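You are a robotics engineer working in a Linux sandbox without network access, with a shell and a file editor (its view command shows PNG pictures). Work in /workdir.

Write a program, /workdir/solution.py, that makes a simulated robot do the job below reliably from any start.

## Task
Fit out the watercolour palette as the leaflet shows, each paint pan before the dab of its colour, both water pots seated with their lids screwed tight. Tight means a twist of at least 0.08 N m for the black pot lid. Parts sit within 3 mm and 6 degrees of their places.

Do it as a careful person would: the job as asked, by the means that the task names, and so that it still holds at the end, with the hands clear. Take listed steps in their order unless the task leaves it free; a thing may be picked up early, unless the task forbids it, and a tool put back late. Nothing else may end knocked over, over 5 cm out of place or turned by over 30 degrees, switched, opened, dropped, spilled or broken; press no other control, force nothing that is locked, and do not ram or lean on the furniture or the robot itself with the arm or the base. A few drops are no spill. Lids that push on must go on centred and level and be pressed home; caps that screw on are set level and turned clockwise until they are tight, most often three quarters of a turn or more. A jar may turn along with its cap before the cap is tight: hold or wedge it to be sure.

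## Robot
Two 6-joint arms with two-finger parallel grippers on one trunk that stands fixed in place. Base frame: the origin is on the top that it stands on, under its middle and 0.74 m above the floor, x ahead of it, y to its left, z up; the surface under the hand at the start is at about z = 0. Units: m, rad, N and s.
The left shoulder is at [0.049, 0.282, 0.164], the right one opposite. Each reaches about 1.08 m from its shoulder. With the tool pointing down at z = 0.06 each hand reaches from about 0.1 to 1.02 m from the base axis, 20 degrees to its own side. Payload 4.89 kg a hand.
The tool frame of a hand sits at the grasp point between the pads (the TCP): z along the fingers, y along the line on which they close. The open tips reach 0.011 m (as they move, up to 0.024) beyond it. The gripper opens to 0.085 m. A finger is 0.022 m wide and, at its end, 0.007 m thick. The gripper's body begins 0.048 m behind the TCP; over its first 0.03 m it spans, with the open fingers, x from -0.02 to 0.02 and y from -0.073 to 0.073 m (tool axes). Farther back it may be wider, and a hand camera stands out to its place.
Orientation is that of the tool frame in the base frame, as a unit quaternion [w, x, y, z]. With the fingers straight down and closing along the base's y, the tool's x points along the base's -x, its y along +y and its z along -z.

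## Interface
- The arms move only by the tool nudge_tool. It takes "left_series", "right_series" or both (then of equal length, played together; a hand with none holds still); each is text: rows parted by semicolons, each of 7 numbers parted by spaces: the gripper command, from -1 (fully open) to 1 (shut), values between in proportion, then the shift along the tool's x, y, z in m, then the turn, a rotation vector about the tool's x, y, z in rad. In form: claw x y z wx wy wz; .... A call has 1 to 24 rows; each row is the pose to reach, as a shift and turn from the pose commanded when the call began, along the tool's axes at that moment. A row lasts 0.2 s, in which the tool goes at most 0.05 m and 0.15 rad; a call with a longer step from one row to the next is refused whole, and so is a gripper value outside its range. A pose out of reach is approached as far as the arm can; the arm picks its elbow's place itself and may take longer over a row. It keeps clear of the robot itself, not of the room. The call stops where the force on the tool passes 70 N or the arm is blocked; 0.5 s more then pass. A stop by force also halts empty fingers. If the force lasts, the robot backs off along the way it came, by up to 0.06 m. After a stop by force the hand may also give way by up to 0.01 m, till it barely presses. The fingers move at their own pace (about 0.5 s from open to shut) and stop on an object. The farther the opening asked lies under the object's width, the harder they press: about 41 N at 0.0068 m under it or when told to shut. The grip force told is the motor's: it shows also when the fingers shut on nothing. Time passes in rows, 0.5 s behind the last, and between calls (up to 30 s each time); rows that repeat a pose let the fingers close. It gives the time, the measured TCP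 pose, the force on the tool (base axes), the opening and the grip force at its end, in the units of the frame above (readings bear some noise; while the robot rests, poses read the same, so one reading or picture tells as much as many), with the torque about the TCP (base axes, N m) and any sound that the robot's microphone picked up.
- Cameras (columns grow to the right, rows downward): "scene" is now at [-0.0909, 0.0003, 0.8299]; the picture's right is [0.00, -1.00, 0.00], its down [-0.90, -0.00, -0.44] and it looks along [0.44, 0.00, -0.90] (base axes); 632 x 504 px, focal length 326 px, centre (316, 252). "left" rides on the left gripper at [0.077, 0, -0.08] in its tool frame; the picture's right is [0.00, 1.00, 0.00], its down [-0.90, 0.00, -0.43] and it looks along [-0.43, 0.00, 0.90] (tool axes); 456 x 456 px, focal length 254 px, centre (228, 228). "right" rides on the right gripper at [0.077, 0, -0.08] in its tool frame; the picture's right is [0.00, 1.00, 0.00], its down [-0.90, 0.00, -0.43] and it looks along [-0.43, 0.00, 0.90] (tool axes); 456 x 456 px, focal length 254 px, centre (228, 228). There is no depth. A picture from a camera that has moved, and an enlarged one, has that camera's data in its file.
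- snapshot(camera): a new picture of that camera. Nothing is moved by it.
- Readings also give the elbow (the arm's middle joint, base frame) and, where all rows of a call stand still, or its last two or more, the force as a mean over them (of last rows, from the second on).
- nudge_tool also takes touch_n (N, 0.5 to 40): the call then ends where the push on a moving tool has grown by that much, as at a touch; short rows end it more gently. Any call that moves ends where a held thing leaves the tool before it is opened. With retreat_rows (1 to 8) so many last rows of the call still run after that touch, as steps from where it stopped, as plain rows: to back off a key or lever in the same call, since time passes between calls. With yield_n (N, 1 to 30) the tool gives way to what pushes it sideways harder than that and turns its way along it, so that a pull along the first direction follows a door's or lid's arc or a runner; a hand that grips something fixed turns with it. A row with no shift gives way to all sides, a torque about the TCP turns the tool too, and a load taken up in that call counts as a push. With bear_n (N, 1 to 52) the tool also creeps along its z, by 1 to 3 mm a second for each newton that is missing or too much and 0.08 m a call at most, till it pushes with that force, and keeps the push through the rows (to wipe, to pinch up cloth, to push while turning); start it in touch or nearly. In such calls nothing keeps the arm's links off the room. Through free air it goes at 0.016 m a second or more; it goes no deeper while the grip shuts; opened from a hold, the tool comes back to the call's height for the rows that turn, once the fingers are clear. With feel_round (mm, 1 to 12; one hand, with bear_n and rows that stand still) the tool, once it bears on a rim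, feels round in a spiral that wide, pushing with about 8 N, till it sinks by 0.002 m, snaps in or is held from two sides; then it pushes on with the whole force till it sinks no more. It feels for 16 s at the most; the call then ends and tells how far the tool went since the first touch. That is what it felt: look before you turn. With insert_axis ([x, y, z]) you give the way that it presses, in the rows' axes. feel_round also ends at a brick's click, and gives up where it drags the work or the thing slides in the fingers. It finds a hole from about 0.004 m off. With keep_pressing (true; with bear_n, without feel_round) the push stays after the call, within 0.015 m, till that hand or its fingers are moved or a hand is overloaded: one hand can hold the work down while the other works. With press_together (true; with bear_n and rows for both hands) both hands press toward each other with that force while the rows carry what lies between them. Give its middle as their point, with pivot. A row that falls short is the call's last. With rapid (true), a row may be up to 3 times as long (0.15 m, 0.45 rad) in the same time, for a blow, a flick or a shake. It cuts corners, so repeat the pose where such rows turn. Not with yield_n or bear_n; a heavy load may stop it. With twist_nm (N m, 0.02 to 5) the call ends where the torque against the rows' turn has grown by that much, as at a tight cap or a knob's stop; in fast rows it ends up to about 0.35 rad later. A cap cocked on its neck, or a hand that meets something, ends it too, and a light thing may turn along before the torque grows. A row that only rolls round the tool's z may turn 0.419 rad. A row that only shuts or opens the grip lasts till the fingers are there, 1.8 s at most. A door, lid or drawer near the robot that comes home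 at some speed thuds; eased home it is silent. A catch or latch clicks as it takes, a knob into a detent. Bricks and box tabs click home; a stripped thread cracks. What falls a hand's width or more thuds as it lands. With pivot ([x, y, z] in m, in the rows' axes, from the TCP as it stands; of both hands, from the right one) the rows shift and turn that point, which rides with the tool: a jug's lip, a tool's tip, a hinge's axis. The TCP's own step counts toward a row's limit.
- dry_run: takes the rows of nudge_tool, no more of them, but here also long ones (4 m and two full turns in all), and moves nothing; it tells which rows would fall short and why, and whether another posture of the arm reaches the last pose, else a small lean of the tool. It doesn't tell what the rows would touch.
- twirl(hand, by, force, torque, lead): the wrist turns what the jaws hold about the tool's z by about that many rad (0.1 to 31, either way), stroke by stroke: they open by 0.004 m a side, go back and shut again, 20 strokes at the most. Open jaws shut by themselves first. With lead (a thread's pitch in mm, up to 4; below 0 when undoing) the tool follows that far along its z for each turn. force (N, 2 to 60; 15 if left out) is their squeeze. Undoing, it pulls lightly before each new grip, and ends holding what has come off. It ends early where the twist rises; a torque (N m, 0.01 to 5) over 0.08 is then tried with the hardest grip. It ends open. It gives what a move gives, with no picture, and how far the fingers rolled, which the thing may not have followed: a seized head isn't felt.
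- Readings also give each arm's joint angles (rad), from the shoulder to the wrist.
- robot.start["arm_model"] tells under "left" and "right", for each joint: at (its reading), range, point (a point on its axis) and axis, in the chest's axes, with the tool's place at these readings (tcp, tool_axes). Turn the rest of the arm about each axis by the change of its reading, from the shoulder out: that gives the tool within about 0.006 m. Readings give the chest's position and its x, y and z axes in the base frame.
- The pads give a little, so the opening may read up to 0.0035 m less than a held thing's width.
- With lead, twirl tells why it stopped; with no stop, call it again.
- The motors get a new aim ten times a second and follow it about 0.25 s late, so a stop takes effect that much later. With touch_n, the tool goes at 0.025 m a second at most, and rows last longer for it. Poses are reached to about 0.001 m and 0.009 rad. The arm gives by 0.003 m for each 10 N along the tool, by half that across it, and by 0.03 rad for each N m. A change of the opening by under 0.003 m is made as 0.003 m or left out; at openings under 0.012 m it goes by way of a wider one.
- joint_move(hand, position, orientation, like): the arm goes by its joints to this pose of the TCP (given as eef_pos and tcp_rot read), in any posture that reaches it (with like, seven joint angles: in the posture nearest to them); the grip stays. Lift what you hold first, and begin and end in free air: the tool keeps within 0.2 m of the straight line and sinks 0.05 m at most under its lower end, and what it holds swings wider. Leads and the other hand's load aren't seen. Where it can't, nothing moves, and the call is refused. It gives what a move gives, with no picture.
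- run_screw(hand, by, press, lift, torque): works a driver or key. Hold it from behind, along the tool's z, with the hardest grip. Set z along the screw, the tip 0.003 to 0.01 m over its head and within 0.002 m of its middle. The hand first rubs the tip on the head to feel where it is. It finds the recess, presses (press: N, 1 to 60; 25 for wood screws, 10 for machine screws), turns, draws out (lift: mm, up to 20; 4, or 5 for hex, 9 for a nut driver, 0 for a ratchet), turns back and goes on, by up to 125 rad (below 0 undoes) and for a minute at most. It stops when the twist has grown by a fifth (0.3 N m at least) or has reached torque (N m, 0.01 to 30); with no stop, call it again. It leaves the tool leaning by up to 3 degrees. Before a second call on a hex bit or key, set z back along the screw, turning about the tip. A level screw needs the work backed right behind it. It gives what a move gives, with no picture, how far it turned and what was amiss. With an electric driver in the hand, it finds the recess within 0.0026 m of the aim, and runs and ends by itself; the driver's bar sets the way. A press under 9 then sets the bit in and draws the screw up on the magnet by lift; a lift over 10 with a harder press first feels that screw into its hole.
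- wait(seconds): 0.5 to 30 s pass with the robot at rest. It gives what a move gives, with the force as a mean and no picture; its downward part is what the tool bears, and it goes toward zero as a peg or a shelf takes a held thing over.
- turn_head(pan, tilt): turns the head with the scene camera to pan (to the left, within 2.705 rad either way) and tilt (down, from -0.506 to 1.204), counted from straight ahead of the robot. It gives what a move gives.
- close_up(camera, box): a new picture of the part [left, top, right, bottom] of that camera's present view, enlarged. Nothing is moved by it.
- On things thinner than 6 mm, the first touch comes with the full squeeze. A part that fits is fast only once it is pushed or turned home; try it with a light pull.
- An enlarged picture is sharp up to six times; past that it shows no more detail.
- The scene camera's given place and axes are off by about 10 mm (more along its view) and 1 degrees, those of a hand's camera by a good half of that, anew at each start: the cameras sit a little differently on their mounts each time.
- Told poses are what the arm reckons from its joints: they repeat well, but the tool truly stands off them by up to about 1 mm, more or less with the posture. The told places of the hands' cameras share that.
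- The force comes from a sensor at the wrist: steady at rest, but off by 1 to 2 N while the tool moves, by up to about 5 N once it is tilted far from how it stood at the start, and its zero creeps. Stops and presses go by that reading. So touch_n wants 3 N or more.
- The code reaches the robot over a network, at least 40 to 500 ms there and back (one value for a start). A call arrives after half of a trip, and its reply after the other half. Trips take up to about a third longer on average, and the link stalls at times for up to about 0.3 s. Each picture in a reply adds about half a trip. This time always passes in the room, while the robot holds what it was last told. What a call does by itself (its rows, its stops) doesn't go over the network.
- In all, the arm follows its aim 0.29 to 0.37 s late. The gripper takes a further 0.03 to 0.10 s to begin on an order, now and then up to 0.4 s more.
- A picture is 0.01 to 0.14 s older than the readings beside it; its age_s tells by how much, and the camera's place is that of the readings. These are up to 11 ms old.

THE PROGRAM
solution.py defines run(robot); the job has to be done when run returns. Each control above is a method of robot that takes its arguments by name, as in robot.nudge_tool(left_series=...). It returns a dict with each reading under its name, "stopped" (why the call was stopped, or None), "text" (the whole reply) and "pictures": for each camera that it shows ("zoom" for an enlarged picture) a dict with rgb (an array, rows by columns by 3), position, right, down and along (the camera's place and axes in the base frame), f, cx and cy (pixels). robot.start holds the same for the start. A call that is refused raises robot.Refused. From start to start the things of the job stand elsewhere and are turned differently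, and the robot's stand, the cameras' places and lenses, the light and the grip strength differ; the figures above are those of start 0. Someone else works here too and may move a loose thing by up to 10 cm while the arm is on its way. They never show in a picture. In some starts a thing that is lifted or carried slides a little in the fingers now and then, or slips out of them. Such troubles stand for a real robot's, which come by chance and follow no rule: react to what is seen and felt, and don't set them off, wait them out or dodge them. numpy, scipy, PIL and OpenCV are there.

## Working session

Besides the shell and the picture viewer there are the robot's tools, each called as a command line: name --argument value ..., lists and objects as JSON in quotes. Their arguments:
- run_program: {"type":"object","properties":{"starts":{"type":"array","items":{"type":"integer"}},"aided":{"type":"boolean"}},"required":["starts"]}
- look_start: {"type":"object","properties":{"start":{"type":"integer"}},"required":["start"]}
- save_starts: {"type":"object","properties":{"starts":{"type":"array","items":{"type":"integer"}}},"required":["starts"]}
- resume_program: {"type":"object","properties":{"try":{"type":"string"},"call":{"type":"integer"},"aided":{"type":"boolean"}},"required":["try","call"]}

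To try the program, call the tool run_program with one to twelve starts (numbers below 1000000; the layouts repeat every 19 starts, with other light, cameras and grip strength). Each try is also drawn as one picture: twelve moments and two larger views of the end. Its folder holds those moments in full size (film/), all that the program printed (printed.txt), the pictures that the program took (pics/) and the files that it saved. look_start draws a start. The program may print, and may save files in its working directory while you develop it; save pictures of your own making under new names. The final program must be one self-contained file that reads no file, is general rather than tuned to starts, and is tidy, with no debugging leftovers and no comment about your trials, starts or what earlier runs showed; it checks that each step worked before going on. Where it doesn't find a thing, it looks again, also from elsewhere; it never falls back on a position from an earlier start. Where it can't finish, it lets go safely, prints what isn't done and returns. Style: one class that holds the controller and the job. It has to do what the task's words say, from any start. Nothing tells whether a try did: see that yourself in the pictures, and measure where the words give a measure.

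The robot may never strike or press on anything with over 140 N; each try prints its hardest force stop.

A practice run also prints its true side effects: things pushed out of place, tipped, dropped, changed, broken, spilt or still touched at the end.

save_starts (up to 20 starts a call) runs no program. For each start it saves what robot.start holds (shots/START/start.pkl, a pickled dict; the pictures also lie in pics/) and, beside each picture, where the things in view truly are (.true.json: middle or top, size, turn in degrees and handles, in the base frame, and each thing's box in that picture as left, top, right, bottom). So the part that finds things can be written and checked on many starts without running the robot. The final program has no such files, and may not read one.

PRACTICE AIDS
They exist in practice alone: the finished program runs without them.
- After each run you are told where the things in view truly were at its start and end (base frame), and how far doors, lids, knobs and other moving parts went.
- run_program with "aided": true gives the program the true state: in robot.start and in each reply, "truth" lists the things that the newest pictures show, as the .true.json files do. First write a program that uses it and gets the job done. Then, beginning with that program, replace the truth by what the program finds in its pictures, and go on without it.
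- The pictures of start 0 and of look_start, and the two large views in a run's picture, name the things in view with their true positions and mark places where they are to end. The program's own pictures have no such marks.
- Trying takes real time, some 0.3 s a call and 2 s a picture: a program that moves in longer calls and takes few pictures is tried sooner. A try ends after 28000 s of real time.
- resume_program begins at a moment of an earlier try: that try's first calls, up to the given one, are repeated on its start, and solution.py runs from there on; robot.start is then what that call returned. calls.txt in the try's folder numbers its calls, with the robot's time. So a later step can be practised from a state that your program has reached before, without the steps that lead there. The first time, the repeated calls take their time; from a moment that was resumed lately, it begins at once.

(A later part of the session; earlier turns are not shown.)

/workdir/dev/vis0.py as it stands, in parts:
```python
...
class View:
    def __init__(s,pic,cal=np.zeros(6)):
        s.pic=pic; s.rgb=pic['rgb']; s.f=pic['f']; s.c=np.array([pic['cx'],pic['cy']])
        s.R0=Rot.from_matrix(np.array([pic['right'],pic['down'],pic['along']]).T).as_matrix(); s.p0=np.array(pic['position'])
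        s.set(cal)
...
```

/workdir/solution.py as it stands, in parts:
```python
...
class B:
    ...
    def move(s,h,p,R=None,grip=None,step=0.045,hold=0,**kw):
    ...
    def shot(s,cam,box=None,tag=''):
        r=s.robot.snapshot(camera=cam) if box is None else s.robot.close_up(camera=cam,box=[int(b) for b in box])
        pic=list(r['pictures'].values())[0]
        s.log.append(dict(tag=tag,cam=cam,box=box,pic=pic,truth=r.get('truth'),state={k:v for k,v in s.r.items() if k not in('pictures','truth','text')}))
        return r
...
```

View /tmp/c.png

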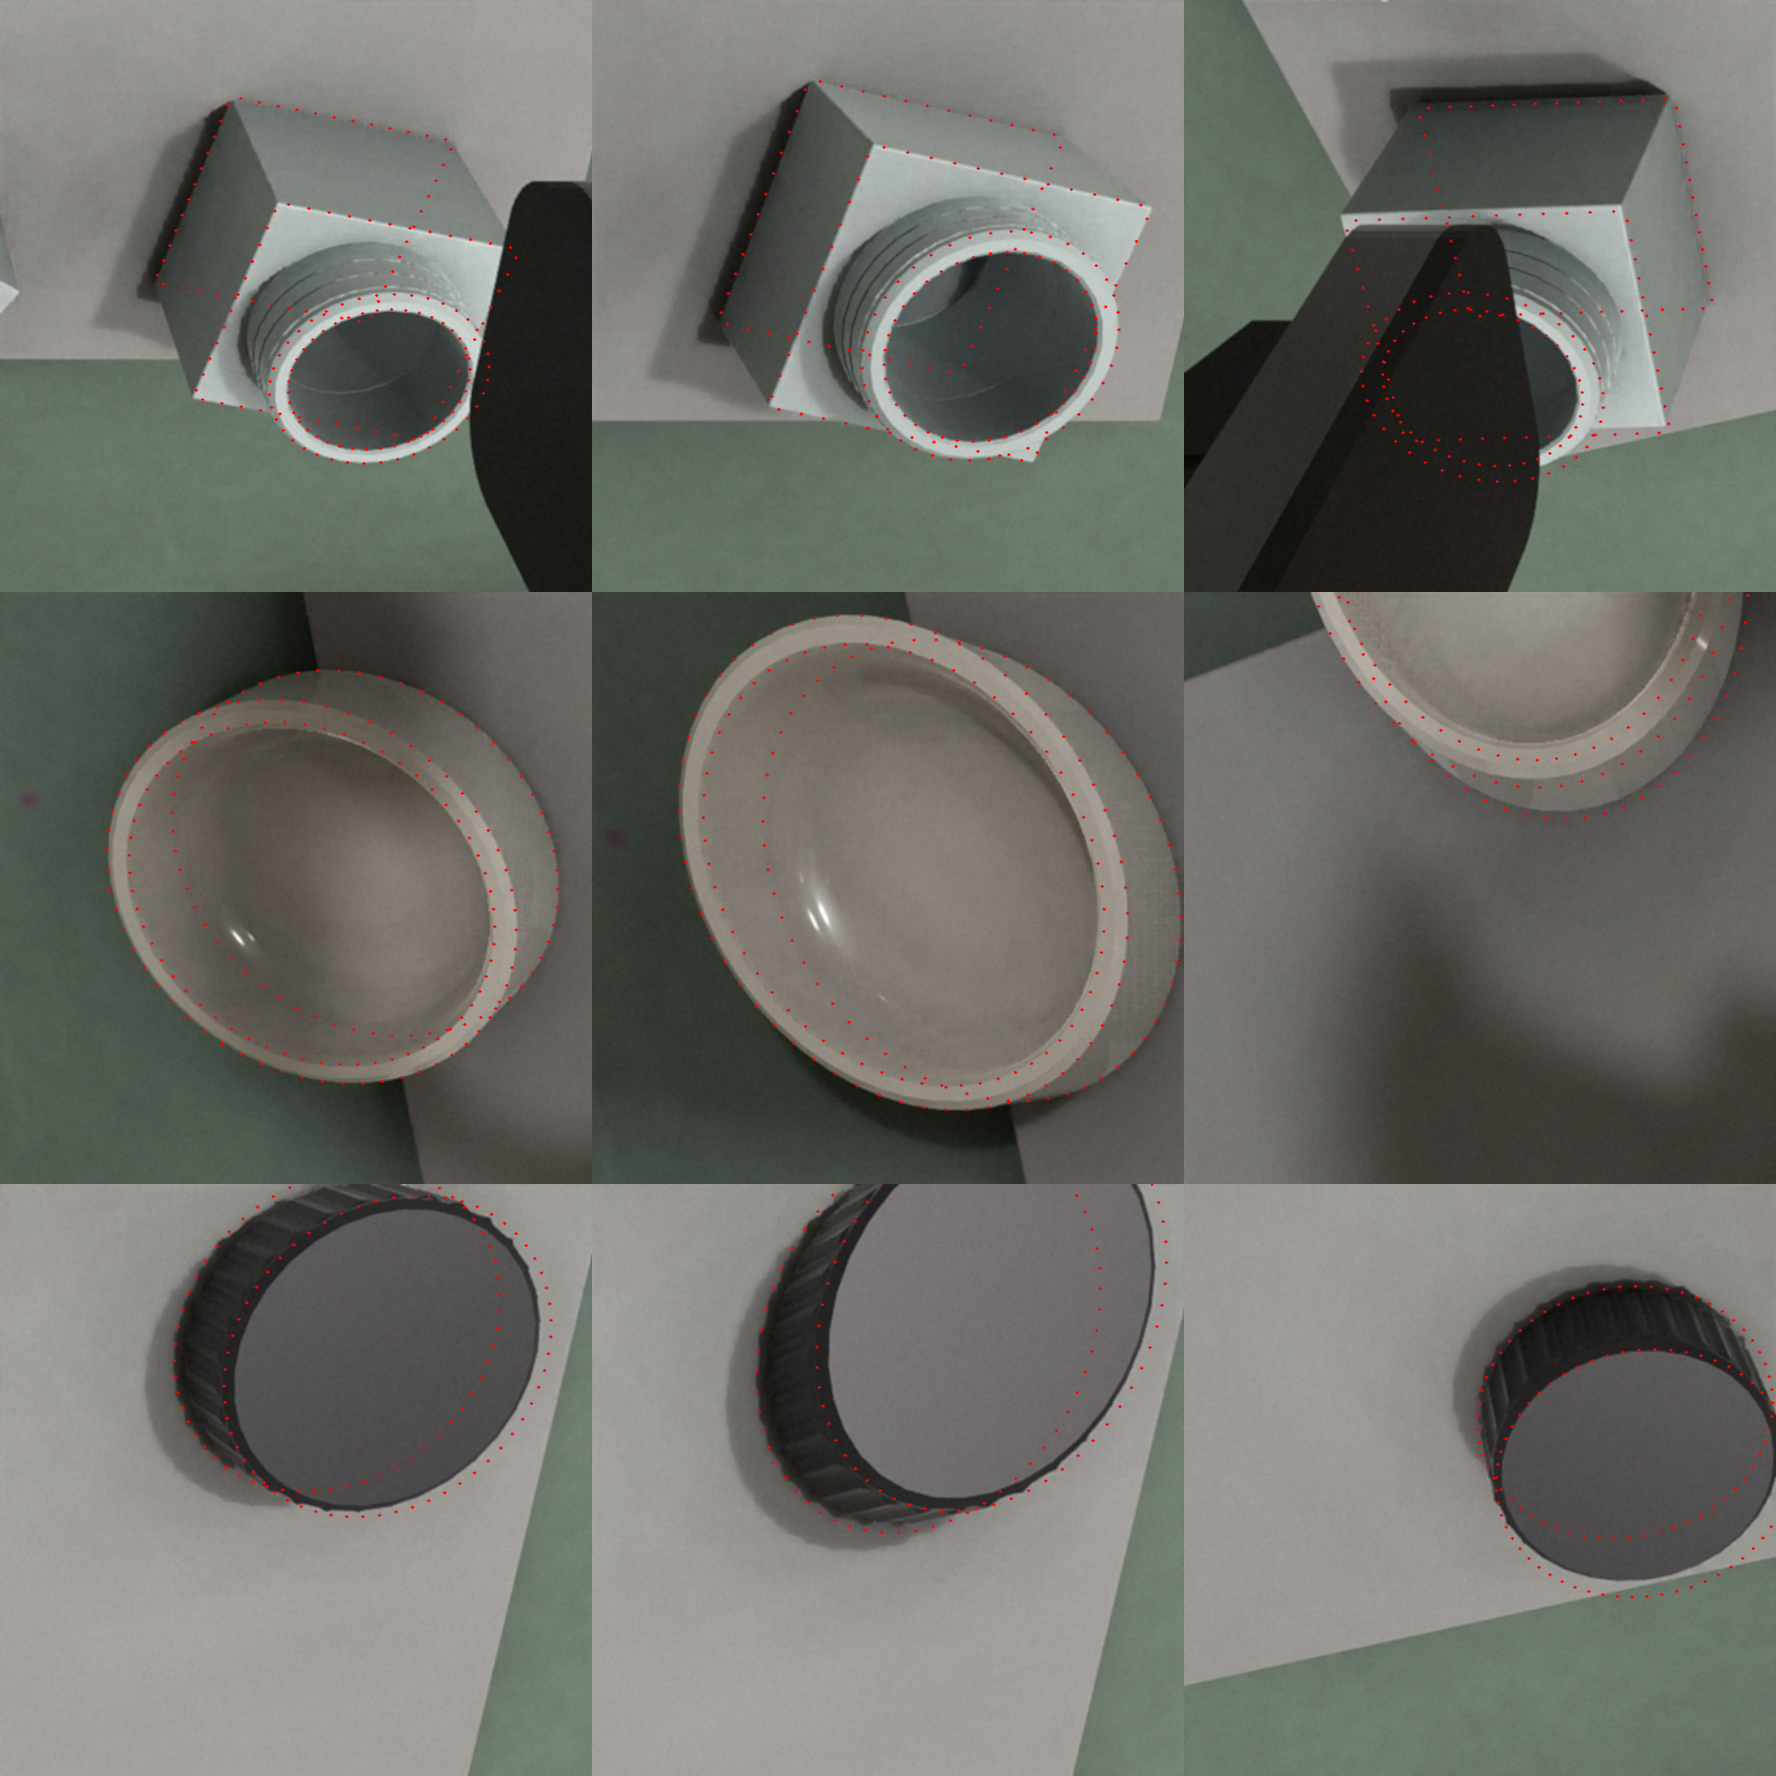

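```bash
mkdir -p /workdir/src; cd /workdir; cat > src/00_head.py <<'EOF'
"""Fits out the watercolour palette: paint pans, water pots, lids, brushes and dishes.

Every part is found by fitting an edge model of it to the pictures. Grasps and
paths are planned against a height map of what has been found.
"""
import itertools
from types import SimpleNamespace

import cv2
import numpy as np
from scipy.optimize import least_squares, linear_sum_assignment
from scipy.spatial.transform import Rotation

X, Y, Z = np.eye(3)
NONE = np.zeros(3)
DOWN = np.diag([-1.0, 1.0, -1.0])
SIDE = {"left": 1, "right": -1}
OTHER = {"left": "right", "right": "left"}

# The robot.
ARM_BASE = np.array([0.06, 0.42, 0.164])
UPPER_ARM, FOREARM, WRIST_OFFSET, WRIST_LINK, HAND_LENGTH = 0.425, 0.392, 0.134, 0.1, 0.242
ELBOW_LIMIT, ROLL_LIMIT = 2.80, 2.88
FULL_OPENING = 0.085
ROW_SHIFT, ROW_TURN, MAX_ROWS = 0.047, 0.143, 24
PARKING = np.array([0.48, 0.37, 0.34])

# The furnishings. The palette's frame lies in the middle of its top face.
PALETTE_SIZE, PALETTE_TOP = (0.296, 0.220), 0.020
MAT_SIZE, MAT_TOP = (0.300, 0.260), 0.009
LEAFLET_WIDTH, LEAFLET_SLOPE, LEAFLET_LEAN = 0.420, 0.297, 0.55
PAN_PLACES = [(-0.128 + 0.033 * column, 0.072 - 0.060 * row) for row in range(2) for column in range(6)]
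DAB_OFFSET = 0.026
POT_PLACES = [(0.112, 0.074), (0.112, 0.004)]
DISH_PLACES = [(0.044, -0.072), (0.110, -0.072)]
BRUSH_PLACES = {"red": (-0.068, -0.052), "blue": (-0.068, -0.088)}
REST_OFFSET, REST_FLOOR, REST_TOP = 0.026, 0.008, 0.016

# The parts: their boxes, and how deep they sit in their places.
SIZE = {
    "pan": np.array([0.021, 0.032, 0.015]),
    "pot": np.array([0.036, 0.036, 0.038]),
    "lid": np.array([0.037, 0.037, 0.015]),
    "dish": np.array([0.050, 0.050, 0.018]),
    "brush": np.array([0.145, 0.012, 0.012]),
}
POT_BODY = 0.026

# The height map.
MAP_CORNER, MAP_CELL, MAP_SHAPE = np.array([-0.2, -0.9]), 0.002, (600, 1000)


def unit(vector):
    return vector / np.maximum(np.linalg.norm(vector, axis=-1, keepdims=True), 1e-12)


def turn(vector):
    return Rotation.from_rotvec(vector).as_matrix()


def turn_vector(matrix):
    return Rotation.from_matrix(matrix).as_rotvec()


def wrap(angle):
    return (angle + np.pi) % (2 * np.pi) - np.pi


def angle_between(first, second):
    return np.arccos(np.clip(np.dot(first, second), -1, 1))


def swing(start, end):
    """The shortest rotation vector that takes one unit vector to another."""
    return unit(np.cross(start, end)) * angle_between(start, end)


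def frame(position, rotation=np.eye(3)):
    pose = np.eye(4)
    pose[:3, :3], pose[:3, 3] = rotation, position
    return pose


def inverse(pose):
    return frame(-pose[:3, :3].T @ pose[:3, 3], pose[:3, :3].T)


def shifted(pose, shift):
    return frame(pose[:3, 3] + shift, pose[:3, :3])


def carry(pose, points):
    return np.asarray(points) @ pose[:3, :3].T + pose[:3, 3]


def grid(*axes):
    return np.stack(np.meshgrid(*axes, indexing="ij"), -1).reshape(-1, len(axes))


def span(half, step):
    """Evenly spaced values from -half to half."""
    return np.linspace(-half, half, 2 * int(round(half / step)) + 1)


def sample(image, pixels):
    """Bilinear samples of an image at a two-dimensional array of pixels; zero outside it."""
    return cv2.remap(image, np.ascontiguousarray(pixels, np.float32), None, cv2.INTER_LINEAR)


# An edge model is an array with one row for each point on an edge: its place, the
# edge's direction, the normals of the two faces that meet there, and the direction
# of its brighter side where that is known.

def edge_line(start, end, step, face, other_face, bright=NONE):
    start, end = np.array(start, float), np.array(end, float)
    count = max(2, round(np.linalg.norm(end - start) / step))
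    points = start + np.outer((np.arange(count) + 0.5) / count, end - start)
    return np.c_[points, np.tile(np.r_[unit(end - start), face, other_face, bright], (count, 1))]


def edge_rectangle(middle, size, step, face=Z, wall=0, bright=0):
    """A level rectangle. Wall and bright count outward; a wall of 0 is a flat mark."""
    edges = []
    for out, along in ((X, Y), (-X, Y), (Y, X), (-Y, X)):
        centre, half = np.array(middle) + out * np.r_[size, 0] / 2, along * np.r_[size, 0] / 2
        edges.append(edge_line(centre - half, centre + half, step, face, wall * out if wall else face, bright * out))
    return np.vstack(edges)


def edge_oval(middle, radii, count, face=Z, wall=0, bright=0):
    angles = (np.arange(count) + 0.5) * 2 * np.pi / count
    radii = np.r_[np.broadcast_to(radii, 2), 0]
    out = np.c_[np.cos(angles), np.sin(angles), np.zeros(count)]
    faces = np.tile(face, (count, 1))
    return np.c_[middle + out * radii, unit(np.cross(Z, out) * radii), faces, wall * out if wall else faces, bright * out]


def edge_box(size, bottom, top, step):
    edges = [edge_rectangle(top * Z, size, step, Z, 1, -1), edge_rectangle(bottom * Z, size, step, -Z, 1)]
    for x, y in grid([-1, 1], [-1, 1]):
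        corner = np.array([x * size[0], y * size[1], 0]) / 2
        edges.append(edge_line(corner + bottom * Z, corner + top * Z, step, x * X, y * Y))
    return np.vstack(edges)


def edge_models():
    palette = [edge_rectangle(NONE, PALETTE_SIZE, 0.006, Z, 1)]
    palette += [edge_rectangle((-0.0455, y + DAB_OFFSET, 0), (0.198, 0.014), 0.005, bright=-1) for _, y in PAN_PLACES[::6]]
    dabs = [edge_oval((x, y + DAB_OFFSET, 0), (0.01233, 0.0053), 14, bright=1) for x, y in PAN_PLACES]
    pockets = [edge_rectangle((x, y, 0), (0.0237, 0.0347), 0.006, bright=1) for x, y in PAN_PLACES]
    pockets += [edge_rectangle((x, y, 0), (0.039, 0.039), 0.004, bright=1) for x, y in POT_PLACES]
    pockets += [edge_oval((x, y, 0), 0.0264, 40, bright=1) for x, y in DISH_PLACES]

    up = np.sin(LEAFLET_LEAN) * X + np.cos(LEAFLET_LEAN) * Z
    sheet = np.vstack([edge_rectangle(NONE, (LEAFLET_SLOPE, LEAFLET_WIDTH), 0.008)])
    sheet = (sheet.reshape(-1, 5, 3) @ np.array([up, Y, np.cross(up, Y)])).reshape(-1, 15)
    sheet[:, :3] += up * LEAFLET_SLOPE / 2 + 0.005 * Z

    pan = [edge_box(SIZE["pan"][:2], -0.0075, 0.0075, 0.0025),
           edge_rectangle(0.0075 * Z, SIZE["pan"][:2] - 0.002, 0.002, bright=1)]
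    pot = [edge_box(SIZE["pot"][:2], -0.019, POT_BODY - 0.019, 0.004),
           edge_oval(0.019 * Z, 0.015, 36, bright=-1), edge_oval(0.019 * Z, 0.0124, 36, bright=1)]
    dish = [edge_oval(0.0083 * Z, 0.0249, 60, Z, 1, -1), edge_oval(0.009 * Z, 0.0223, 60, bright=1),
            edge_oval(-0.007 * Z, 0.025, 50, -Z, 1)]
    lid = [edge_oval(0.0075 * Z, 0.0173, 48, Z, 1), edge_oval(-0.0075 * Z, 0.0183, 48, -Z, 1)]
    return {
        "board": np.vstack(palette),
        "palette": np.vstack(palette + dabs),
        "pockets": np.vstack(palette + dabs + pockets),
        "mat": edge_rectangle(NONE, MAT_SIZE, 0.008, Z, 1, -1),
        "leaflet": sheet,
        "pan": np.vstack(pan),
        "pot": np.vstack(pot),
        "dish": np.vstack(dish),
        "lid": np.vstack(lid),
    }


class PaletteJob:
    """The controller of both arms and the job that it does with them."""

    def __init__(self, robot):
        self.robot = robot
        self.reading = dict(robot.start)
        self.models = edge_models()
        self.aim = {hand: self.measured(hand) for hand in SIDE}
        self.opening = {hand: FULL_OPENING for hand in SIDE}
        self.mount = {hand: inverse(self.told_camera(robot.start["pictures"][hand])) @ self.aim[hand] for hand in SIDE}
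        self.correction = {camera: np.eye(4) for camera in ("left", "right", "scene")}
        self.palette = self.leaflet = None
        self.mats = {}
        self.parts = []

EOF
cat > src/10_vision.py <<'EOF'
    # ----------------------------------------------------------------- pictures

    @staticmethod
    def told_camera(picture):
        axes = np.array([picture["right"], picture["down"], picture["along"]]).T
        return frame(picture["position"], Rotation.from_matrix(axes).as_matrix())

    @staticmethod
    def project(view, points):
        local = (points - view.pose[:3, 3]) @ view.pose[:3, :3]
        return local[..., :2] / np.maximum(local[..., 2:], 1e-3) * view.focal + view.centre

    def make_view(self, camera, pictures):
        """One view from rows of pictures that adjoin each other."""
        first = pictures[0][0]
        rgb = np.vstack([np.hstack([picture["rgb"] for picture in row]) for row in pictures])
        told = self.told_camera(first)
        view = SimpleNamespace(
            camera=camera, told=told, pose=told @ self.correction[camera], focal=first["f"],
            centre=np.array([first["cx"], first["cy"]]) - 0.5, fields={},
            image=cv2.GaussianBlur(rgb.astype(np.float32), (0, 0), 0.7), clear=np.ones(rgb.shape[:2], np.float32))
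        if camera != "scene":
            view.tool = told @ self.mount[camera]
            view.opening = self.reading[f"{camera}_gripper_width"]
        return view

    def photo(self, camera, points=None, tiles=1):
        """A picture of the whole view, or an enlarged one (tiles by tiles) of the given points."""
        if points is None:
            reply = self.robot.snapshot(camera=camera)
            return self.make_view(camera, [[reply["pictures"][camera]]])
        whole = self.robot.start["pictures"][camera]
        told = self.told_camera(whole) if camera == "scene" else self.aim[camera] @ inverse(self.mount[camera])
        if camera == "scene":
            told = self.head_camera
        lens = SimpleNamespace(pose=told @ self.correction[camera], focal=whole["f"], centre=(whole["cx"], whole["cy"]))
        full = np.array(whole["rgb"].shape[1::-1])
        pixels = np.clip(self.project(lens, points), 0, full)
        share = np.clip((np.ptp(pixels, axis=0) / full).max() / tiles, 1 / 6, 1 / tiles)
        size = (full * share).astype(int)
        corner = np.clip((pixels.min(0) + pixels.max(0) - size * tiles) / 2, 0, full - size * tiles).astype(int)
        boxes = [[np.r_[corner + size * (i, j), corner + size * (i + 1, j + 1)].tolist() for i in range(tiles)] for j in range(tiles)]
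        return self.make_view(camera, [[self.robot.close_up(camera=camera, box=box)["pictures"]["zoom"] for box in row] for row in boxes])

    def hide(self, view, points):
        """Marks the outline of a solid that stands in the way as not to be looked at."""
        hull = cv2.convexHull(np.clip(self.project(view, points), -2e4, 2e4).astype(np.int32))
        cv2.fillConvexPoly(view.clear, hull, 0)

    def hide_fingers(self, view):
        half, tip = view.opening / 2, self.tip_length(view.opening)
        for side in (-1, 1):
            pad = grid([-0.012, 0.012], [half - 0.001, half + 0.009], [tip + 0.001, tip - 0.035])
            links = np.vstack([grid([-0.015, 0.015], [half - 0.001, half + 0.016], [tip - 0.03]),
                               grid([-0.02, 0.02], [half - 0.003, half + 0.036], [tip - 0.05]),
                               grid([-0.02, 0.02], [0.008, 0.075], [-0.06])])
            for solid in (pad, links):
                self.hide(view, carry(view.tool, solid * (1, side, 1)))
        self.hide(view, carry(view.tool, grid([-0.022, 0.022], [-0.07, 0.07], [-0.046, -0.07])))
        return view

    # -------------------------------------------------------------- edge models

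    @staticmethod
    def posed(model, pose):
        edges = (model.reshape(-1, 5, 3) @ pose[:3, :3].T).reshape(-1, 15)
        edges[:, :3] += pose[:3, 3]
        return edges

    def edges_in_sight(self, view, edges):
        """The edges that face the camera, with their pixels and their directions in the picture."""
        rays = unit(view.pose[:3, 3] - edges[:, :3])
        facing = np.maximum((rays * edges[:, 6:9]).sum(1), (rays * edges[:, 9:12]).sum(1))
        endwise = np.abs((rays * edges[:, 3:6]).sum(1))
        edges = edges[(facing > 0.12) & (endwise < 0.97)]
        pixels = self.project(view, edges[:, :3])
        return edges, pixels, unit(self.project(view, edges[:, :3] + 1e-3 * edges[:, 3:6]) - pixels)

    def match(self, view, model, pose, reach):
        """Looks across each model edge for the picture's edge within reach.

        Returns the model's points, the normals of the planes through the camera and
        the edges found, and how distinct these edges are, from 0 to 1.
        """
        edges, pixels, along = self.edges_in_sight(view, self.posed(model, pose))
        if len(edges):
            seen = sample(view.clear, pixels[None])[0] > 0.99
            edges, pixels, along = edges[seen], pixels[seen], along[seen]
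        if not len(edges):
            return np.zeros((0, 3)), np.zeros((0, 3)), np.zeros(0)
        across = np.c_[-along[:, 1], along[:, 0]]
        scale = view.focal / np.linalg.norm(edges[:, :3] - view.pose[:3, 3], axis=1)
        radius = np.maximum(reach * scale, 1.0)
        offsets = span(np.ceil(radius.max()) + 2, 0.5)
        ruler = pixels[:, None] + across[:, None] * offsets[:, None]
        sideways = (along * np.clip(0.0004 * scale, 0.8, 3)[:, None])[:, None]
        profile = sum(sample(view.image, ruler + k * sideways) for k in (-1, 0, 1)) / 3
        usable = sample(view.clear, ruler) > 0.99
        change = profile[:, 4:] - profile[:, :-4]
        steepness = np.linalg.norm(change, axis=2)
        contrast = steepness / (profile[:, 2:-2].mean(2) + 25) * (usable[:, 4:] & usable[:, :-4])

        brighter = np.sign(((self.project(view, edges[:, :3] + 1e-3 * edges[:, 12:15]) - pixels) * across).sum(1).round(6))
        brighter[edges[:, 8] < 0.5] = 0
        contrast[brighter[:, None] * change.sum(2) < 0] = 0

        offsets, contrast = offsets[3:-3], contrast[:, 1:-1]
        peak = (steepness[:, 1:-1] >= steepness[:, :-2]) & (steepness[:, 1:-1] > steepness[:, 2:])
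        nearness = np.exp(-(offsets / radius[:, None]) ** 2) * (np.abs(offsets) <= radius[:, None] + 0.25)
        distinct = peak * contrast ** 2 / (contrast ** 2 + 0.07 ** 2)
        rows, best = np.arange(len(edges)), (distinct * contrast ** 0.25 * nearness).argmax(1)
        before, at, after = (steepness[rows, best + k] for k in range(3))
        found = offsets[best] + np.clip(0.25 * (before - after) / np.minimum(before - 2 * at + after, -1e-6), -0.25, 0.25)
        rays = np.c_[(pixels + across * found[:, None] - view.centre) / view.focal, np.ones(len(edges))]
        planes = unit(np.cross(rays, np.c_[along, np.zeros(len(edges))])) @ view.pose[:3, :3].T
        return edges[:, :3], planes, distinct[rows, best] * (nearness[rows, best] > 0)

    def fit(self, model, pose, views, reaches, leeway, axes=np.eye(3)):
        """Draws a model onto the edges in the views.

        Leeway tells how far it may be expected to shift along and turn about the axes.
        """
        start, stiffness = pose, (0.0005 / np.array(leeway, float)) ** 2
        for reach in reaches:
            matches = [self.match(view, model, pose, reach) for view in views]
            points, planes, weights = (np.concatenate(part) for part in zip(*matches))
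            levels = np.concatenate([found[1] @ view.pose[:3, 3] for view, found in zip(views, matches)])
            local = carry(inverse(pose), points)
            for _ in range(3):
                arms = local @ pose[:3, :3].T
                misses = ((arms + pose[:3, 3]) * planes).sum(1) - levels
                slopes = np.c_[planes @ axes, np.cross(arms, planes) @ axes]
                weighted = slopes.T * weights / (1 + (misses / (0.35 * reach)) ** 2)
                strayed = np.r_[(pose[:3, 3] - start[:3, 3]) @ axes, turn_vector(pose[:3, :3] @ start[:3, :3].T) @ axes]
                step = -np.linalg.solve(weighted @ slopes + np.diag(stiffness), weighted @ misses + stiffness * strayed)
                pose = frame(pose[:3, 3] + axes @ step[:3], turn(axes @ step[3:]) @ pose[:3, :3])
        return pose

    def support(self, model, pose, views, reach=0.0006):
        """For each model point in sight, how well the pictures bear it out, from 0 to 1."""
        return np.concatenate([self.match(view, model, pose, reach)[2] for view in views])

    def agreement(self, model, pose, views, reach=0.0006):
        support = self.support(model, pose, views, reach)
        return support.sum() / max(len(support), 25)

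    @staticmethod
    def edge_field(view, blur):
        """The edges of a picture as vectors at twice their angle, spread by some pixels."""
        blur = round(2 * blur + 0.5) / 2
        if blur not in view.fields:
            level = view.image.mean(2, keepdims=True) + 25
            dx, dy = (cv2.Sobel(view.image, -1, k, 1 - k, scale=0.25) / level for k in (1, 0))
            xx, yy, xy = (dx * dx).sum(2), (dy * dy).sum(2), (dx * dy).sum(2)
            field = np.dstack([xx - yy, 2 * xy]) * (view.clear / (xx + yy + 0.12 ** 2))[..., None]
            view.fields[blur] = cv2.GaussianBlur(field, (0, 0), blur)
        return view.fields[blur]

    def search(self, model, poses, shifts, views, blur):
        """Tries a model at each of the poses with each of the shifts.

        Returns the poses with their best shifts, the best of them first.
        """
        found = []
        for pose in poses:
            edges, total, count = self.posed(model, pose), np.zeros(len(shifts)), 1
            for view in views:
                seen, _, along = self.edges_in_sight(view, edges)
                if len(seen):
                    field = self.edge_field(view, blur * view.focal / np.linalg.norm(pose[:3, 3] - view.pose[:3, 3]))
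                    axes = view.pose[:3, :3].astype(np.float32)
                    local = (shifts.astype(np.float32) @ axes)[:, None] + (seen[:, :3] - view.pose[:3, 3]).astype(np.float32) @ axes
                    pixels = local[..., :2] * (view.focal / local[..., 2:]) + view.centre.astype(np.float32)
                    wanted = np.c_[along[:, 1] ** 2 - along[:, 0] ** 2, -2 * along[:, 0] * along[:, 1]]
                    total += sample(field, pixels).reshape(len(shifts), -1) @ wanted.ravel().astype(np.float32)
                    count += len(seen)
            found.append((total.max() / np.sqrt(count), shifted(pose, shifts[total.argmax()])))
        return [pose for _, pose in sorted(found, key=lambda entry: -entry[0])]

    def find_flat(self, name, middle, extent, yaws, views, step=0.008):
        """Finds a thing that stands level on the table within an extent around the middle."""
        model, level = self.models[name], [1, 1, 1e-5, 1e-5, 1e-5, 1]
        shifts = grid(span(extent[0], step), span(extent[1], step), [0])
        rough = self.search(model[::2], [frame(middle, turn(yaw * Z)) for yaw in yaws], shifts, views, 0.6 * step)
        poses = [self.fit(model, pose, views, (0.012, 0.008, 0.005, 0.003), level) for pose in rough[:6]]
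        scores = [self.agreement(model, pose, views, 0.002) for pose in poses]
        return poses[np.argmax(scores)], max(scores)

EOF
cat > src/20_motion.py <<'EOF'
    # ------------------------------------------------------------------- motion

    def measured(self, hand):
        w, x, y, z = self.reading[f"{hand}_tcp_rot"]
        return frame(self.reading[f"{hand}_eef_pos"], Rotation.from_quat([x, y, z, w]).as_matrix())

    @staticmethod
    def tip_length(opening):
        """How far the finger tips reach beyond the grasp point."""
        return np.sqrt(0.0575 ** 2 - (opening / 2 - 0.0055) ** 2) - 0.033

    def series(self, hand, poses, opening):
        claw = np.clip(1 - 2 * opening / FULL_OPENING, -1, 1)
        steps = [inverse(self.aim[hand]) @ pose for pose in poses]
        rows = [np.r_[claw, step[:3, 3], turn_vector(step[:3, :3])] for step in steps]
        return {f"{hand}_series": ";".join(" ".join(f"{value:.5f}" for value in row) for row in rows)}

    def play(self, hand, poses, opening=None, **options):
        """Runs the hand through the poses, one a row. Returns why it was stopped, or None."""
        if opening is not None:
            self.opening[hand] = opening
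        poses = list(poses)
        while poses:
            rows = MAX_ROWS
            while max(np.linalg.norm(turn_vector(self.aim[hand][:3, :3].T @ pose[:3, :3])) for pose in poses[:rows]) > 3.0:
                rows -= 1
            now, poses = poses[:rows], poses[rows:]
            reply = self.robot.nudge_tool(**self.series(hand, now, self.opening[hand]), **options)
            self.reading.update(reply)
            short = np.linalg.norm(self.measured(hand)[:3, 3] - now[-1][:3, 3]) > 0.01
            if reply["stopped"] or short:
                self.aim[hand] = self.measured(hand)
                return reply["stopped"] or "fell short"
            self.aim[hand] = now[-1]
        return None

    @staticmethod
    def posture(hand, pose):
        """The arm's heading, its elbow's angle and its wrist's roll at a pose; None out of reach."""
        side, axis = SIDE[hand], pose[:3, 2]
        wrist = pose[:3, 3] - HAND_LENGTH * axis - ARM_BASE * (1, side, 1)
        distance = np.hypot(wrist[0], wrist[1])
        if distance < WRIST_OFFSET + 0.03:
            return None
        heading = np.arctan2(wrist[1], wrist[0]) + side * np.arcsin(WRIST_OFFSET / distance)
        ahead = np.array([np.cos(heading), np.sin(heading), 0])
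        link = unit(np.cross(axis, np.cross(Z, ahead)))
        joint = wrist - WRIST_LINK * link
        bend = ((joint @ ahead) ** 2 + joint[2] ** 2 - UPPER_ARM ** 2 - FOREARM ** 2) / (2 * UPPER_ARM * FOREARM)
        roll = np.arctan2(np.cross(link, pose[:3, 0]) @ axis, -link @ pose[:3, 0])
        if not np.cos(ELBOW_LIMIT) < bend < 0.95 or abs(roll) > ROLL_LIMIT:
            return None
        return SimpleNamespace(heading=heading, roll=roll, distance=distance)

    def bearing(self, hand, pose):
        """The tool's lean and its yaw, the latter counted the way that the wrist can turn."""
        lean = swing(-Z, pose[:3, 2])
        upright = turn(-lean) @ pose[:3, :3] @ DOWN
        yaw = np.arctan2(upright[1, 0], upright[0, 0])
        posture = self.posture(hand, pose)
        near = posture.heading + posture.roll if posture else 0
        return np.r_[lean, near + wrap(yaw - near)]

    def glide(self, hand, start, end, step=ROW_SHIFT):
        """The rows of an eased move that keeps the wrist away from the arm's own base."""
        bearings = self.bearing(hand, start), self.bearing(hand, end)
        base = ARM_BASE * (1, SIDE[hand], 1)

        def wrist_offset(pose):
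            return (pose[:3, 3] - HAND_LENGTH * pose[:3, 2] - base) * (1, 1, 0)

        nearest = min(np.linalg.norm(wrist_offset(start)), np.linalg.norm(wrist_offset(end)), 0.3)

        def at(share):
            bearing = bearings[0] + share * (bearings[1] - bearings[0])
            pose = frame(start[:3, 3] + share * (end[:3, 3] - start[:3, 3]), turn(bearing[:3]) @ turn(bearing[3] * Z) @ DOWN)
            offset = wrist_offset(pose)
            return shifted(pose, unit(offset) * max(0, nearest - np.linalg.norm(offset)))

        rows = max(np.linalg.norm(end[:3, 3] - start[:3, 3]) / step, np.linalg.norm(bearings[1] - bearings[0]) / ROW_TURN)
        for count in itertools.count(int(rows) + 1):
            paces = np.ones(count + 1)
            paces[[0, -1]] = 0.5
            poses = [start] + [at(share) for share in np.cumsum(paces) / paces.sum()]
            moves = [inverse(before) @ after for before, after in zip(poses, poses[1:])]
            if all(np.linalg.norm(move[:3, 3]) < 0.049 and np.trace(move[:3, :3]) > 1 + 2 * np.cos(0.147) for move in moves):
                return poses[1:]

    def in_reach(self, hand, poses, opening):
        """Asks the robot whether the arm can follow the poses without meeting the robot itself."""
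        picks = np.unique(np.linspace(0, len(poses) - 1, min(len(poses), MAX_ROWS)).round().astype(int))
        try:
            reply = self.robot.dry_run(**self.series(hand, [poses[k] for k in picks], opening))
        except self.robot.Refused:
            return False
        return "fall short" not in reply["text"]

    # ------------------------------------------------------------------ the room

    @staticmethod
    def outline(kind):
        """Points whose hull is a part's solid."""
        half = SIZE[kind] / 2
        if kind in ("lid", "dish"):
            return np.vstack([edge_oval(z * Z, half[0], 16)[:, :3] for z in (-half[2], half[2])])
        return grid([-1, 1], [-1, 1], [-1, 1]) * half

    @staticmethod
    def cells(points):
        return np.clip(((points[..., :2] - MAP_CORNER) / MAP_CELL).astype(int), 0, np.array(MAP_SHAPE) - 1)

    def height_map(self, without=None):
        """The heights of the furnishings and of all parts but one."""
        heights = np.zeros(MAP_SHAPE, np.float32)

        def block(points):
            cells = self.cells(points)
            low, high = cells.min(0), cells.max(0) + 1
            patch = np.zeros(high - low, np.float32)
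            cv2.fillConvexPoly(patch, cv2.convexHull((cells - low)[:, ::-1].astype(np.int32)), float(points[:, 2].max()))
            area = heights[low[0]:high[0], low[1]:high[1]]
            np.maximum(area, patch, out=area)

        def slab(pose, x, y, length, width, top):
            block(carry(pose, grid([x - length / 2, x + length / 2], [y - width / 2, y + width / 2], [top])))

        for mat in self.mats.values():
            slab(mat, 0, 0, *MAT_SIZE, 0)
        if self.palette is not None:
            slab(self.palette, 0, 0, *PALETTE_SIZE, 0)
            for (x, y), way in itertools.product(BRUSH_PLACES.values(), (-1, 1)):
                slab(self.palette, x + way * REST_OFFSET, y, 0.008, 0.020, REST_TOP)
        if self.leaflet is not None:
            depth, top = LEAFLET_SLOPE * np.sin(LEAFLET_LEAN), LEAFLET_SLOPE * np.cos(LEAFLET_LEAN)
            for share in np.linspace(0, 1, 21):
                slab(self.leaflet, depth, 0, 2 * depth * (1 - share) + 0.03, LEAFLET_WIDTH + 0.03, share * top + 0.015)
        for part in self.parts:
            if part is not without and part.pose is not None:
                block(carry(part.pose, self.outline(part.kind)))
        return heights

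    def hand_points(self, opening):
        """Points on the fingers, and points on the rest of the hand, in the tool's frame."""
        half, tip = opening / 2, self.tip_length(opening)
        fingers = [grid(span(0.011, 0.0055), half + np.array([0, 0.004, 0.0075]), tip - np.array([0, 0.007, 0.015, 0.024]))]
        body = [grid(span(0.014, 0.014), half + np.array([0, 0.007, 0.014]), [tip - 0.032]),
                grid(span(0.015, 0.015), half + np.array([0, 0.014, 0.028]), [tip - 0.044]),
                grid(span(0.02, 0.02), [0, 0.02, 0.04, 0.056, 0.073], [-0.048, -0.078]),
                grid([0.04, 0.06, 0.08, 0.098], [0, 0.024], [-0.068, -0.09, -0.115])]
        body += [edge_oval(z * Z, radius, 12)[:, :3] for z, radius in ((-0.08, 0.04), (-0.13, 0.042), (-0.18, 0.045), (-0.24, 0.06))]
        return [np.vstack([points, points * (1, -1, 1)]) for points in (np.vstack(fingers), np.vstack(body))]

    def headroom(self, heights, poses, points):
        """How far the points that ride on the tool stay above the height map at the least."""
        world = np.stack([carry(pose, points) for pose in poses])
        cells = self.cells(world)
        return (world[..., 2] - heights[cells[..., 0], cells[..., 1]]).min()

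    @staticmethod
    def widened(heights, margin):
        size = 2 * int(round(margin / MAP_CELL)) + 1
        return cv2.dilate(heights, cv2.getStructuringElement(cv2.MORPH_ELLIPSE, (size, size)))

    def routes(self, hand, start, goal, heights, points):
        """Ways up, across and down to the goal that clear the height map, the lowest first."""
        heights = self.widened(heights, 0.008)
        low = min(start[2, 3], goal[2, 3])
        for lift, draw_in in itertools.product((0, 0.012, 0.025, 0.045, 0.07, 0.11, 0.17, 0.3), (0, 0.09)):
            stops = [shifted(pose, max(0, low + lift - pose[2, 3]) * Z) for pose in (start, goal)]
            if draw_in:
                stops[1:1] = [shifted(stop, -X * np.clip(stop[0, 3] - 0.38, 0, draw_in)) for stop in stops]
            legs = [self.glide(hand, *leg) for leg in zip([start] + stops, stops + [goal]) if not np.allclose(*leg)]
            poses = [pose for leg in legs for pose in leg] or [goal]
            across = [pose for leg in zip(stops, stops[1:]) for pose in self.glide(hand, *leg, step=0.012)]
            ends = min(self.headroom(heights, [pose], points) for pose in (start, goal))
            if (self.headroom(heights, across, points) > 0.008 and self.headroom(heights, poses, points) > min(ends, 0.008) - 0.002
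                    and all(self.posture(hand, pose) for pose in poses)):
                yield poses

    def go(self, hand, goal, opening=None):
        """Takes the empty hand to a pose through free air. Returns whether it got there."""
        opening = self.opening[hand] if opening is None else opening
        if self.posture(hand, goal) is None:
            return False
        points = np.vstack(self.hand_points(opening) + self.hand_points(self.opening[hand]))
        for poses in itertools.islice(self.routes(hand, self.aim[hand], goal, self.height_map(), points), 3):
            if self.in_reach(hand, poses, opening):
                return self.play(hand, poses + [goal], opening) is None
        return False

    def park(self, hand):
        return self.go(hand, frame(PARKING * (1, SIDE[hand], 1), DOWN), FULL_OPENING)

EOF
cat > src/30_setup.py <<'EOF'
    # ---------------------------------------------------------- finding the scene

    def clear_the_view(self):
        """Raises both hands over everything on the table and sets them aside."""
        for hand in SIDE:
            start = self.aim[hand]
            raised = shifted(start, max(0, PARKING[2] - start[2, 3]) * Z)
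            aside = frame(PARKING * (1, SIDE[hand], 1), DOWN)
            self.play(hand, self.glide(hand, start, raised) + self.glide(hand, raised, aside))
        self.reading.update(self.robot.turn_head(pan=0.0, tilt=1.1))

    def overview(self):
        whole = self.photo("scene")
        self.head_camera = whole.told
        return whole, self.photo("scene", grid([0.1, 0.6], [-0.5, 0.56], [0]))

    def find_palette(self, view):
        pose, score = self.find_flat("board", np.array([0.32, 0.03, PALETTE_TOP]), (0.2, 0.26), np.radians(range(0, 360, 4)), [view])
        both = [pose, pose @ frame(NONE, turn(np.pi * Z))]
        both = [self.fit(self.models["palette"], pose, [view], (0.008, 0.005, 0.003, 0.002), [1, 1, 0.02, 0.02, 0.02, 1]) for pose in both]
        scores = [self.agreement(self.models["palette"], pose, [view], 0.001) for pose in both]
        return both[np.argmax(scores)], max(scores)

    @staticmethod
    def levelled(pose, height):
        return frame((*pose[:2, 3], height), turn(np.arctan2(pose[1, 0], pose[0, 0]) * Z))

    def look_from(self, hand, eye, target, yaw=0.0):
        """The tool pose that has the camera at the eye and the target clear of the fingers."""
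        upright = turn(yaw * Z) @ DOWN
        rotation = turn(swing(upright @ unit(np.array([-0.17, 0, 1])), unit(target - eye))) @ upright
        return frame(eye - rotation @ inverse(self.mount[hand])[:3, 3], rotation)

    def calibrate(self, hand):
        """Finds how a hand's camera sits on its mount, from views of the palette."""
        middle, views, sightings = self.palette[:3, 3], [], []
        for yaw, offset, height in ((-1.0, (0.0, 0.06), 0.24), (-0.3, (-0.03, -0.07), 0.16), (0.4, (0.03, 0.07), 0.17), (1.1, (0.0, -0.06), 0.24)):
            rotation = turn(-SIDE[hand] * (yaw + 0.4) * Z) @ DOWN
            if not self.go(hand, frame(middle + rotation @ (-0.02 - offset[0], offset[1], -height), rotation), FULL_OPENING):
                continue
            view = self.hide_fingers(self.photo(hand))
            pose = self.search(self.models["palette"], [self.palette @ frame(NONE, turn(yaw * Z)) for yaw in span(0.06, 0.02)],
                               grid(span(0.036, 0.003), span(0.036, 0.003), span(0.008, 0.008)), [view], 0.002)[0]
            pose = self.fit(self.models["palette"], pose, [view], (0.005, 0.004, 0.003, 0.002, 0.0015, 0.001), [1, 1, 1, 0.03, 0.03, 1])
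            if self.agreement(self.models["palette"], pose, [view], 0.001) > 0.6:
                views.append(view)
                sightings.append(inverse(view.pose) @ pose)
        if len(views) < 3:
            return False
        self.correction[hand], self.palette = self.solve_mount(views, sightings, 0.008, 0.012)
        return True

    def solve_mount(self, views, sightings, shift_leeway, turn_leeway):
        """The camera's correction and the palette's pose that make all sightings of it agree."""
        corners = grid([-0.12, 0.12], [-0.09, 0.09], [0])

        def unpack(values):
            return frame(values[:3], turn(values[3:6])), self.palette @ frame((*values[6:8], 0), turn(values[8] * Z))

        def misses(values):
            correction, palette = unpack(values)
            errors = [carry(view.told @ correction @ seen, corners) - carry(palette, corners) for view, seen in zip(views, sightings)]
            return np.r_[np.ravel(errors) / 0.0005, values[:3] / shift_leeway, values[3:6] / turn_leeway]

        return unpack(least_squares(misses, np.zeros(9), x_scale=1e-3, loss="soft_l1", f_scale=2).x)

    def find_furnishings(self):
        """Finds the palette, the leaflet's stand and the two mats."""
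        whole, view = self.overview()
        seen, score = self.find_palette(view)
        self.palette = self.levelled(seen, PALETTE_TOP)
        self.leaflet, lscore = self.find_flat("leaflet", np.array([0.56, 0.04, 0]), (0.14, 0.24), span(0.5, 0.035), [whole])
        print("DBG palette", score, "leaflet", lscore)
        for hand in ("right", "left"):
            print("DBG cal", self.calibrate(hand), self.correction[hand][:3, 3], turn_vector(self.correction[hand][:3, :3]), self.palette[:3, 3])
            if hand == "right":
                self.park(hand)
        self.correction["scene"] = inverse(view.told) @ self.palette @ inverse(seen) @ view.pose
        for picture in (whole, view):
            picture.pose = picture.told @ self.correction["scene"]
        self.leaflet = self.fit(self.models["leaflet"], self.leaflet, [whole], (0.025, 0.015, 0.008, 0.004), [1, 1, 1e-5, 1e-5, 1e-5, 1])
        for hand, side in SIDE.items():
            middle = np.array([0.33, self.palette[1, 3] + side * 0.33, MAT_TOP])
            self.mats[hand], score = self.find_flat("mat", middle, (0.13, 0.11), span(0.5, 0.035), [view])
            print("DBG mat", score, self.mats[hand][:3, 3])

    def look_around(self, hand, target, radius, tiles):
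        """Views of the surroundings of a point from three sides."""
        height, side, views = 0.15 + 1.15 * radius, SIDE[hand], []
        region = target + edge_oval(NONE, radius, 24)[:, :3]
        for ahead, aside in ((-0.1, -0.42), (0.4, -0.05), (0.05, 0.3), (0.35, -0.4), (0.35, 0.3), (0.0, -0.7), (0.6, 0.0)):
            eye = target + height * np.array([ahead, side * aside, 1])
            if len(views) < 3 and self.go(hand, self.look_from(hand, eye, target), FULL_OPENING):
                views.append(self.hide_fingers(self.photo(hand, region, tiles)))
        return views

EOF
cat > dev/rec.py <<'EOF'


# ---- dev recorder
import pickle as _pickle, time as _time
class _Rec:
    def __init__(s, robot):
        s._r = robot; s.start = robot.start; s.Refused = robot.Refused; s.log = []
    def __getattr__(s, name):
        def call(**kw):
            t0 = _time.time()
            try:
                r = getattr(s._r, name)(**kw)
            except s.Refused as e:
                s.log.append((name, kw, 'REFUSED ' + str(e))); print('DBG refused', name, e); raise
            q = dict(r)
            if 'pictures' in q: q['pictures'] = {k: {a: b for a, b in v.items() if a != 'rgb'} for k, v in q['pictures'].items()}
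            s.log.append((name, kw, q))
            return r
        return call
    def save(s, **extra):
        _pickle.dump(dict(start=s.start, log=s.log, **extra), open('rec.pkl', 'wb'))
EOF
cat > dev/d1.py <<'EOF'
def run(robot):
    np.set_printoptions(suppress=True, precision=4, linewidth=200)
    rec = _Rec(robot); job = PaletteJob(rec); out = {}
    try:
        job.clear_the_view(); job.find_furnishings()
        for hand in SIDE:
            views = job.look_around(hand, job.mats[hand][:3, 3], 0.215, 2)
            out[hand] = [dict(told=v.told, pose=v.pose, focal=v.focal, centre=v.centre, tool=v.tool, opening=v.opening, camera=v.camera, rgb=cv2.imencode('.png', v.image.round().astype(np.uint8))[1]) for v in views]
            print('DBG views', hand, len(views), job.reading['t'])
            if hand == 'left': job.park(hand)
        rec.turn_head(pan=0.0, tilt=-0.4); rec.snapshot(camera='scene')
        job.go('left', frame((0.55, 0.42, 0.4), DOWN @ turn(0.7 * Y))); rec.snapshot(camera='left'); rec.snapshot(camera='right')
    finally:
        rec.save(views=out, mats=job.mats, palette=job.palette, leaflet=job.leaflet, correction=job.correction)
EOF
cat src/*.py dev/rec.py dev/d1.py > solution.py; python3 -c "import solution"
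```

```text
(no output)
```

run_program --starts '[15,2]' --aided true

```text
start 15: the program ran to its end; ended at 63 s after 75 calls; force stops 0; side effects: none; picture: runs/008_start15/film.png
truly, at the start (base frame, m): studio palette middle [0.289, 0.113, 0.018], turned -8.0 degrees; yellow paint pan middle [0.377, 0.453, 0.017], turned -36.0 degrees; pink paint pan middle [0.459, 0.516, 0.015], turned -118.0 degrees; teal paint pan middle [0.176, 0.415, 0.017], turned -42.0 degrees; green paint pan middle [0.161, 0.287, 0.017], turned 52.0 degrees; beige paint pan middle [0.461, 0.412, 0.014], turned 79.0 degrees; brown paint pan middle [0.257, 0.388, 0.017], turned -139.0 degrees; grey paint pan middle [0.395, 0.304, 0.017], turned -4.0 degrees; black paint pan middle [0.226, 0.309, 0.017], turned -74.0 degrees; square water pot middle [0.343, -0.17, 0.028], turned 26.0 degrees; white mixing dish middle [0.362, -0.315, 0.018], turned -92.0 degrees; square water pot middle [0.413, -0.203, 0.028], turned -39.0 degrees; white mixing dish middle [0.283, -0.341, 0.018], turned 91.0 degrees; red watercolour brush middle [0.151, -0.217, 0.023], turned -92.0 degrees; blue watercolour brush middle [0.2, -0.234, 0.023], turned -92.0 degrees; black pot lid middle [0.25, -0.146, 0.016], turned -123.0 degrees
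truly, at the end (base frame, m): studio palette middle [0.289, 0.113, 0.018], turned -8.0 degrees; yellow paint pan middle [0.377, 0.453, 0.017], turned -36.0 degrees; orange paint pan middle [0.307, 0.413, 0.017], turned -76.0 degrees; red paint pan middle [0.181, 0.466, 0.017], turned -6.0 degrees; pink paint pan middle [0.459, 0.516, 0.015], turned -118.0 degrees; purple paint pan middle [0.326, 0.515, 0.017], turned 43.0 degrees; blue paint pan middle [0.268, 0.467, 0.017], turned 8.0 degrees; teal paint pan middle [0.176, 0.415, 0.017], turned -42.0 degrees; green paint pan middle [0.161, 0.287, 0.017], turned 52.0 degrees; beige paint pan middle [0.461, 0.412, 0.014], turned 79.0 degrees; brown paint pan middle [0.257, 0.388, 0.017], turned -139.0 degrees; grey paint pan middle [0.395, 0.304, 0.017], turned -4.0 degrees; black paint pan middle [0.226, 0.309, 0.017], turned -74.0 degrees; square water pot middle [0.343, -0.17, 0.028], turned 26.0 degrees; white mixing dish middle [0.362, -0.315, 0.018], turned -92.0 degrees; square water pot middle [0.413, -0.203, 0.028], turned -39.0 degrees
DBG palette 0.9298657 leaflet 0.9643083
DBG cal True [-0.0016 -0.0041  0.0037] [-0.001  -0.0016 -0.0023] [0.2888 0.1128 0.02  ]
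DBG cal True [ 0.0054 -0.0048 -0.0026] [-0.0019 -0.0043  0.0335] [0.2904 0.1107 0.02  ]
DBG mat 0.6522247 [0.3146 0.3929 0.009 ]
DBG mat 0.7811715 [ 0.2539 -0.2322  0.009 ]
DBG views left 3 46.4
DBG views right 3 57.1

start 2: the program ran to its end; ended at 63 s after 75 calls; force stops 0; side effects: none; picture: runs/008_start2/film.png
truly, at the start (base frame, m): studio palette middle [0.366, -0.023, 0.018], turned -94.0 degrees; yellow paint pan middle [0.459, 0.407, 0.017], turned 44.0 degrees; orange paint pan middle [0.439, 0.212, 0.017], turned -79.0 degrees; red paint pan middle [0.373, 0.434, 0.013], turned 120.0 degrees; pink paint pan middle [0.491, 0.23, 0.017], turned -141.0 degrees; purple paint pan middle [0.355, 0.344, 0.017], turned 163.0 degrees; blue paint pan middle [0.286, 0.274, 0.017], turned -116.0 degrees; teal paint pan middle [0.512, 0.383, 0.014], turned -49.0 degrees; green paint pan middle [0.303, 0.373, 0.017], turned -22.0 degrees; beige paint pan middle [0.492, 0.312, 0.017], turned -34.0 degrees; brown paint pan middle [0.206, 0.321, 0.017], turned 149.0 degrees; grey paint pan middle [0.254, 0.142, 0.011], turned -35.0 degrees; black paint pan middle [0.226, 0.266, 0.017], turned 23.0 degrees; square water pot middle [0.407, -0.223, 0.028], turned 92.0 degrees; white mixing dish middle [0.452, -0.465, 0.017], turned -20.0 degrees; square water pot middle [0.414, -0.387, 0.028], turned -65.0 degrees
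truly, at the end (base frame, m): studio palette middle [0.366, -0.023, 0.018], turned -94.0 degrees; yellow paint pan middle [0.459, 0.407, 0.017], turned 44.0 degrees; orange paint pan middle [0.439, 0.212, 0.017], turned -79.0 degrees; red paint pan middle [0.373, 0.434, 0.013], turned 120.0 degrees; pink paint pan middle [0.491, 0.23, 0.017], turned -141.0 degrees; purple paint pan middle [0.355, 0.344, 0.017], turned 163.0 degrees; blue paint pan middle [0.286, 0.274, 0.017], turned -116.0 degrees; teal paint pan middle [0.512, 0.383, 0.014], turned -49.0 degrees; green paint pan middle [0.303, 0.373, 0.017], turned -22.0 degrees; beige paint pan middle [0.492, 0.312, 0.017], turned -34.0 degrees; brown paint pan middle [0.206, 0.321, 0.017], turned 149.0 degrees; grey paint pan middle [0.254, 0.142, 0.011], turned -35.0 degrees; black paint pan middle [0.226, 0.266, 0.017], turned 23.0 degrees; square water pot middle [0.407, -0.223, 0.028], turned 92.0 degrees; white mixing dish middle [0.452, -0.465, 0.017], turned -20.0 degrees; square water pot middle [0.414, -0.387, 0.028], turned -65.0 degrees
DBG palette 0.910182 leaflet 0.9834264
DBG cal True [-0.0047 -0.0005  0.0014] [ 0.01   -0.0031  0.0173] [ 0.3664 -0.0227  0.02  ]
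DBG cal True [ 0.0002  0.0007 -0.0003] [-0.0035  0.0059  0.0064] [ 0.3655 -0.0233  0.02  ]
DBG mat 0.78153133 [0.3524 0.295  0.009 ]
DBG mat 0.7709671 [ 0.3134 -0.3289  0.009 ]
DBG views left 3 45.4
DBG views right 3 56.6
```

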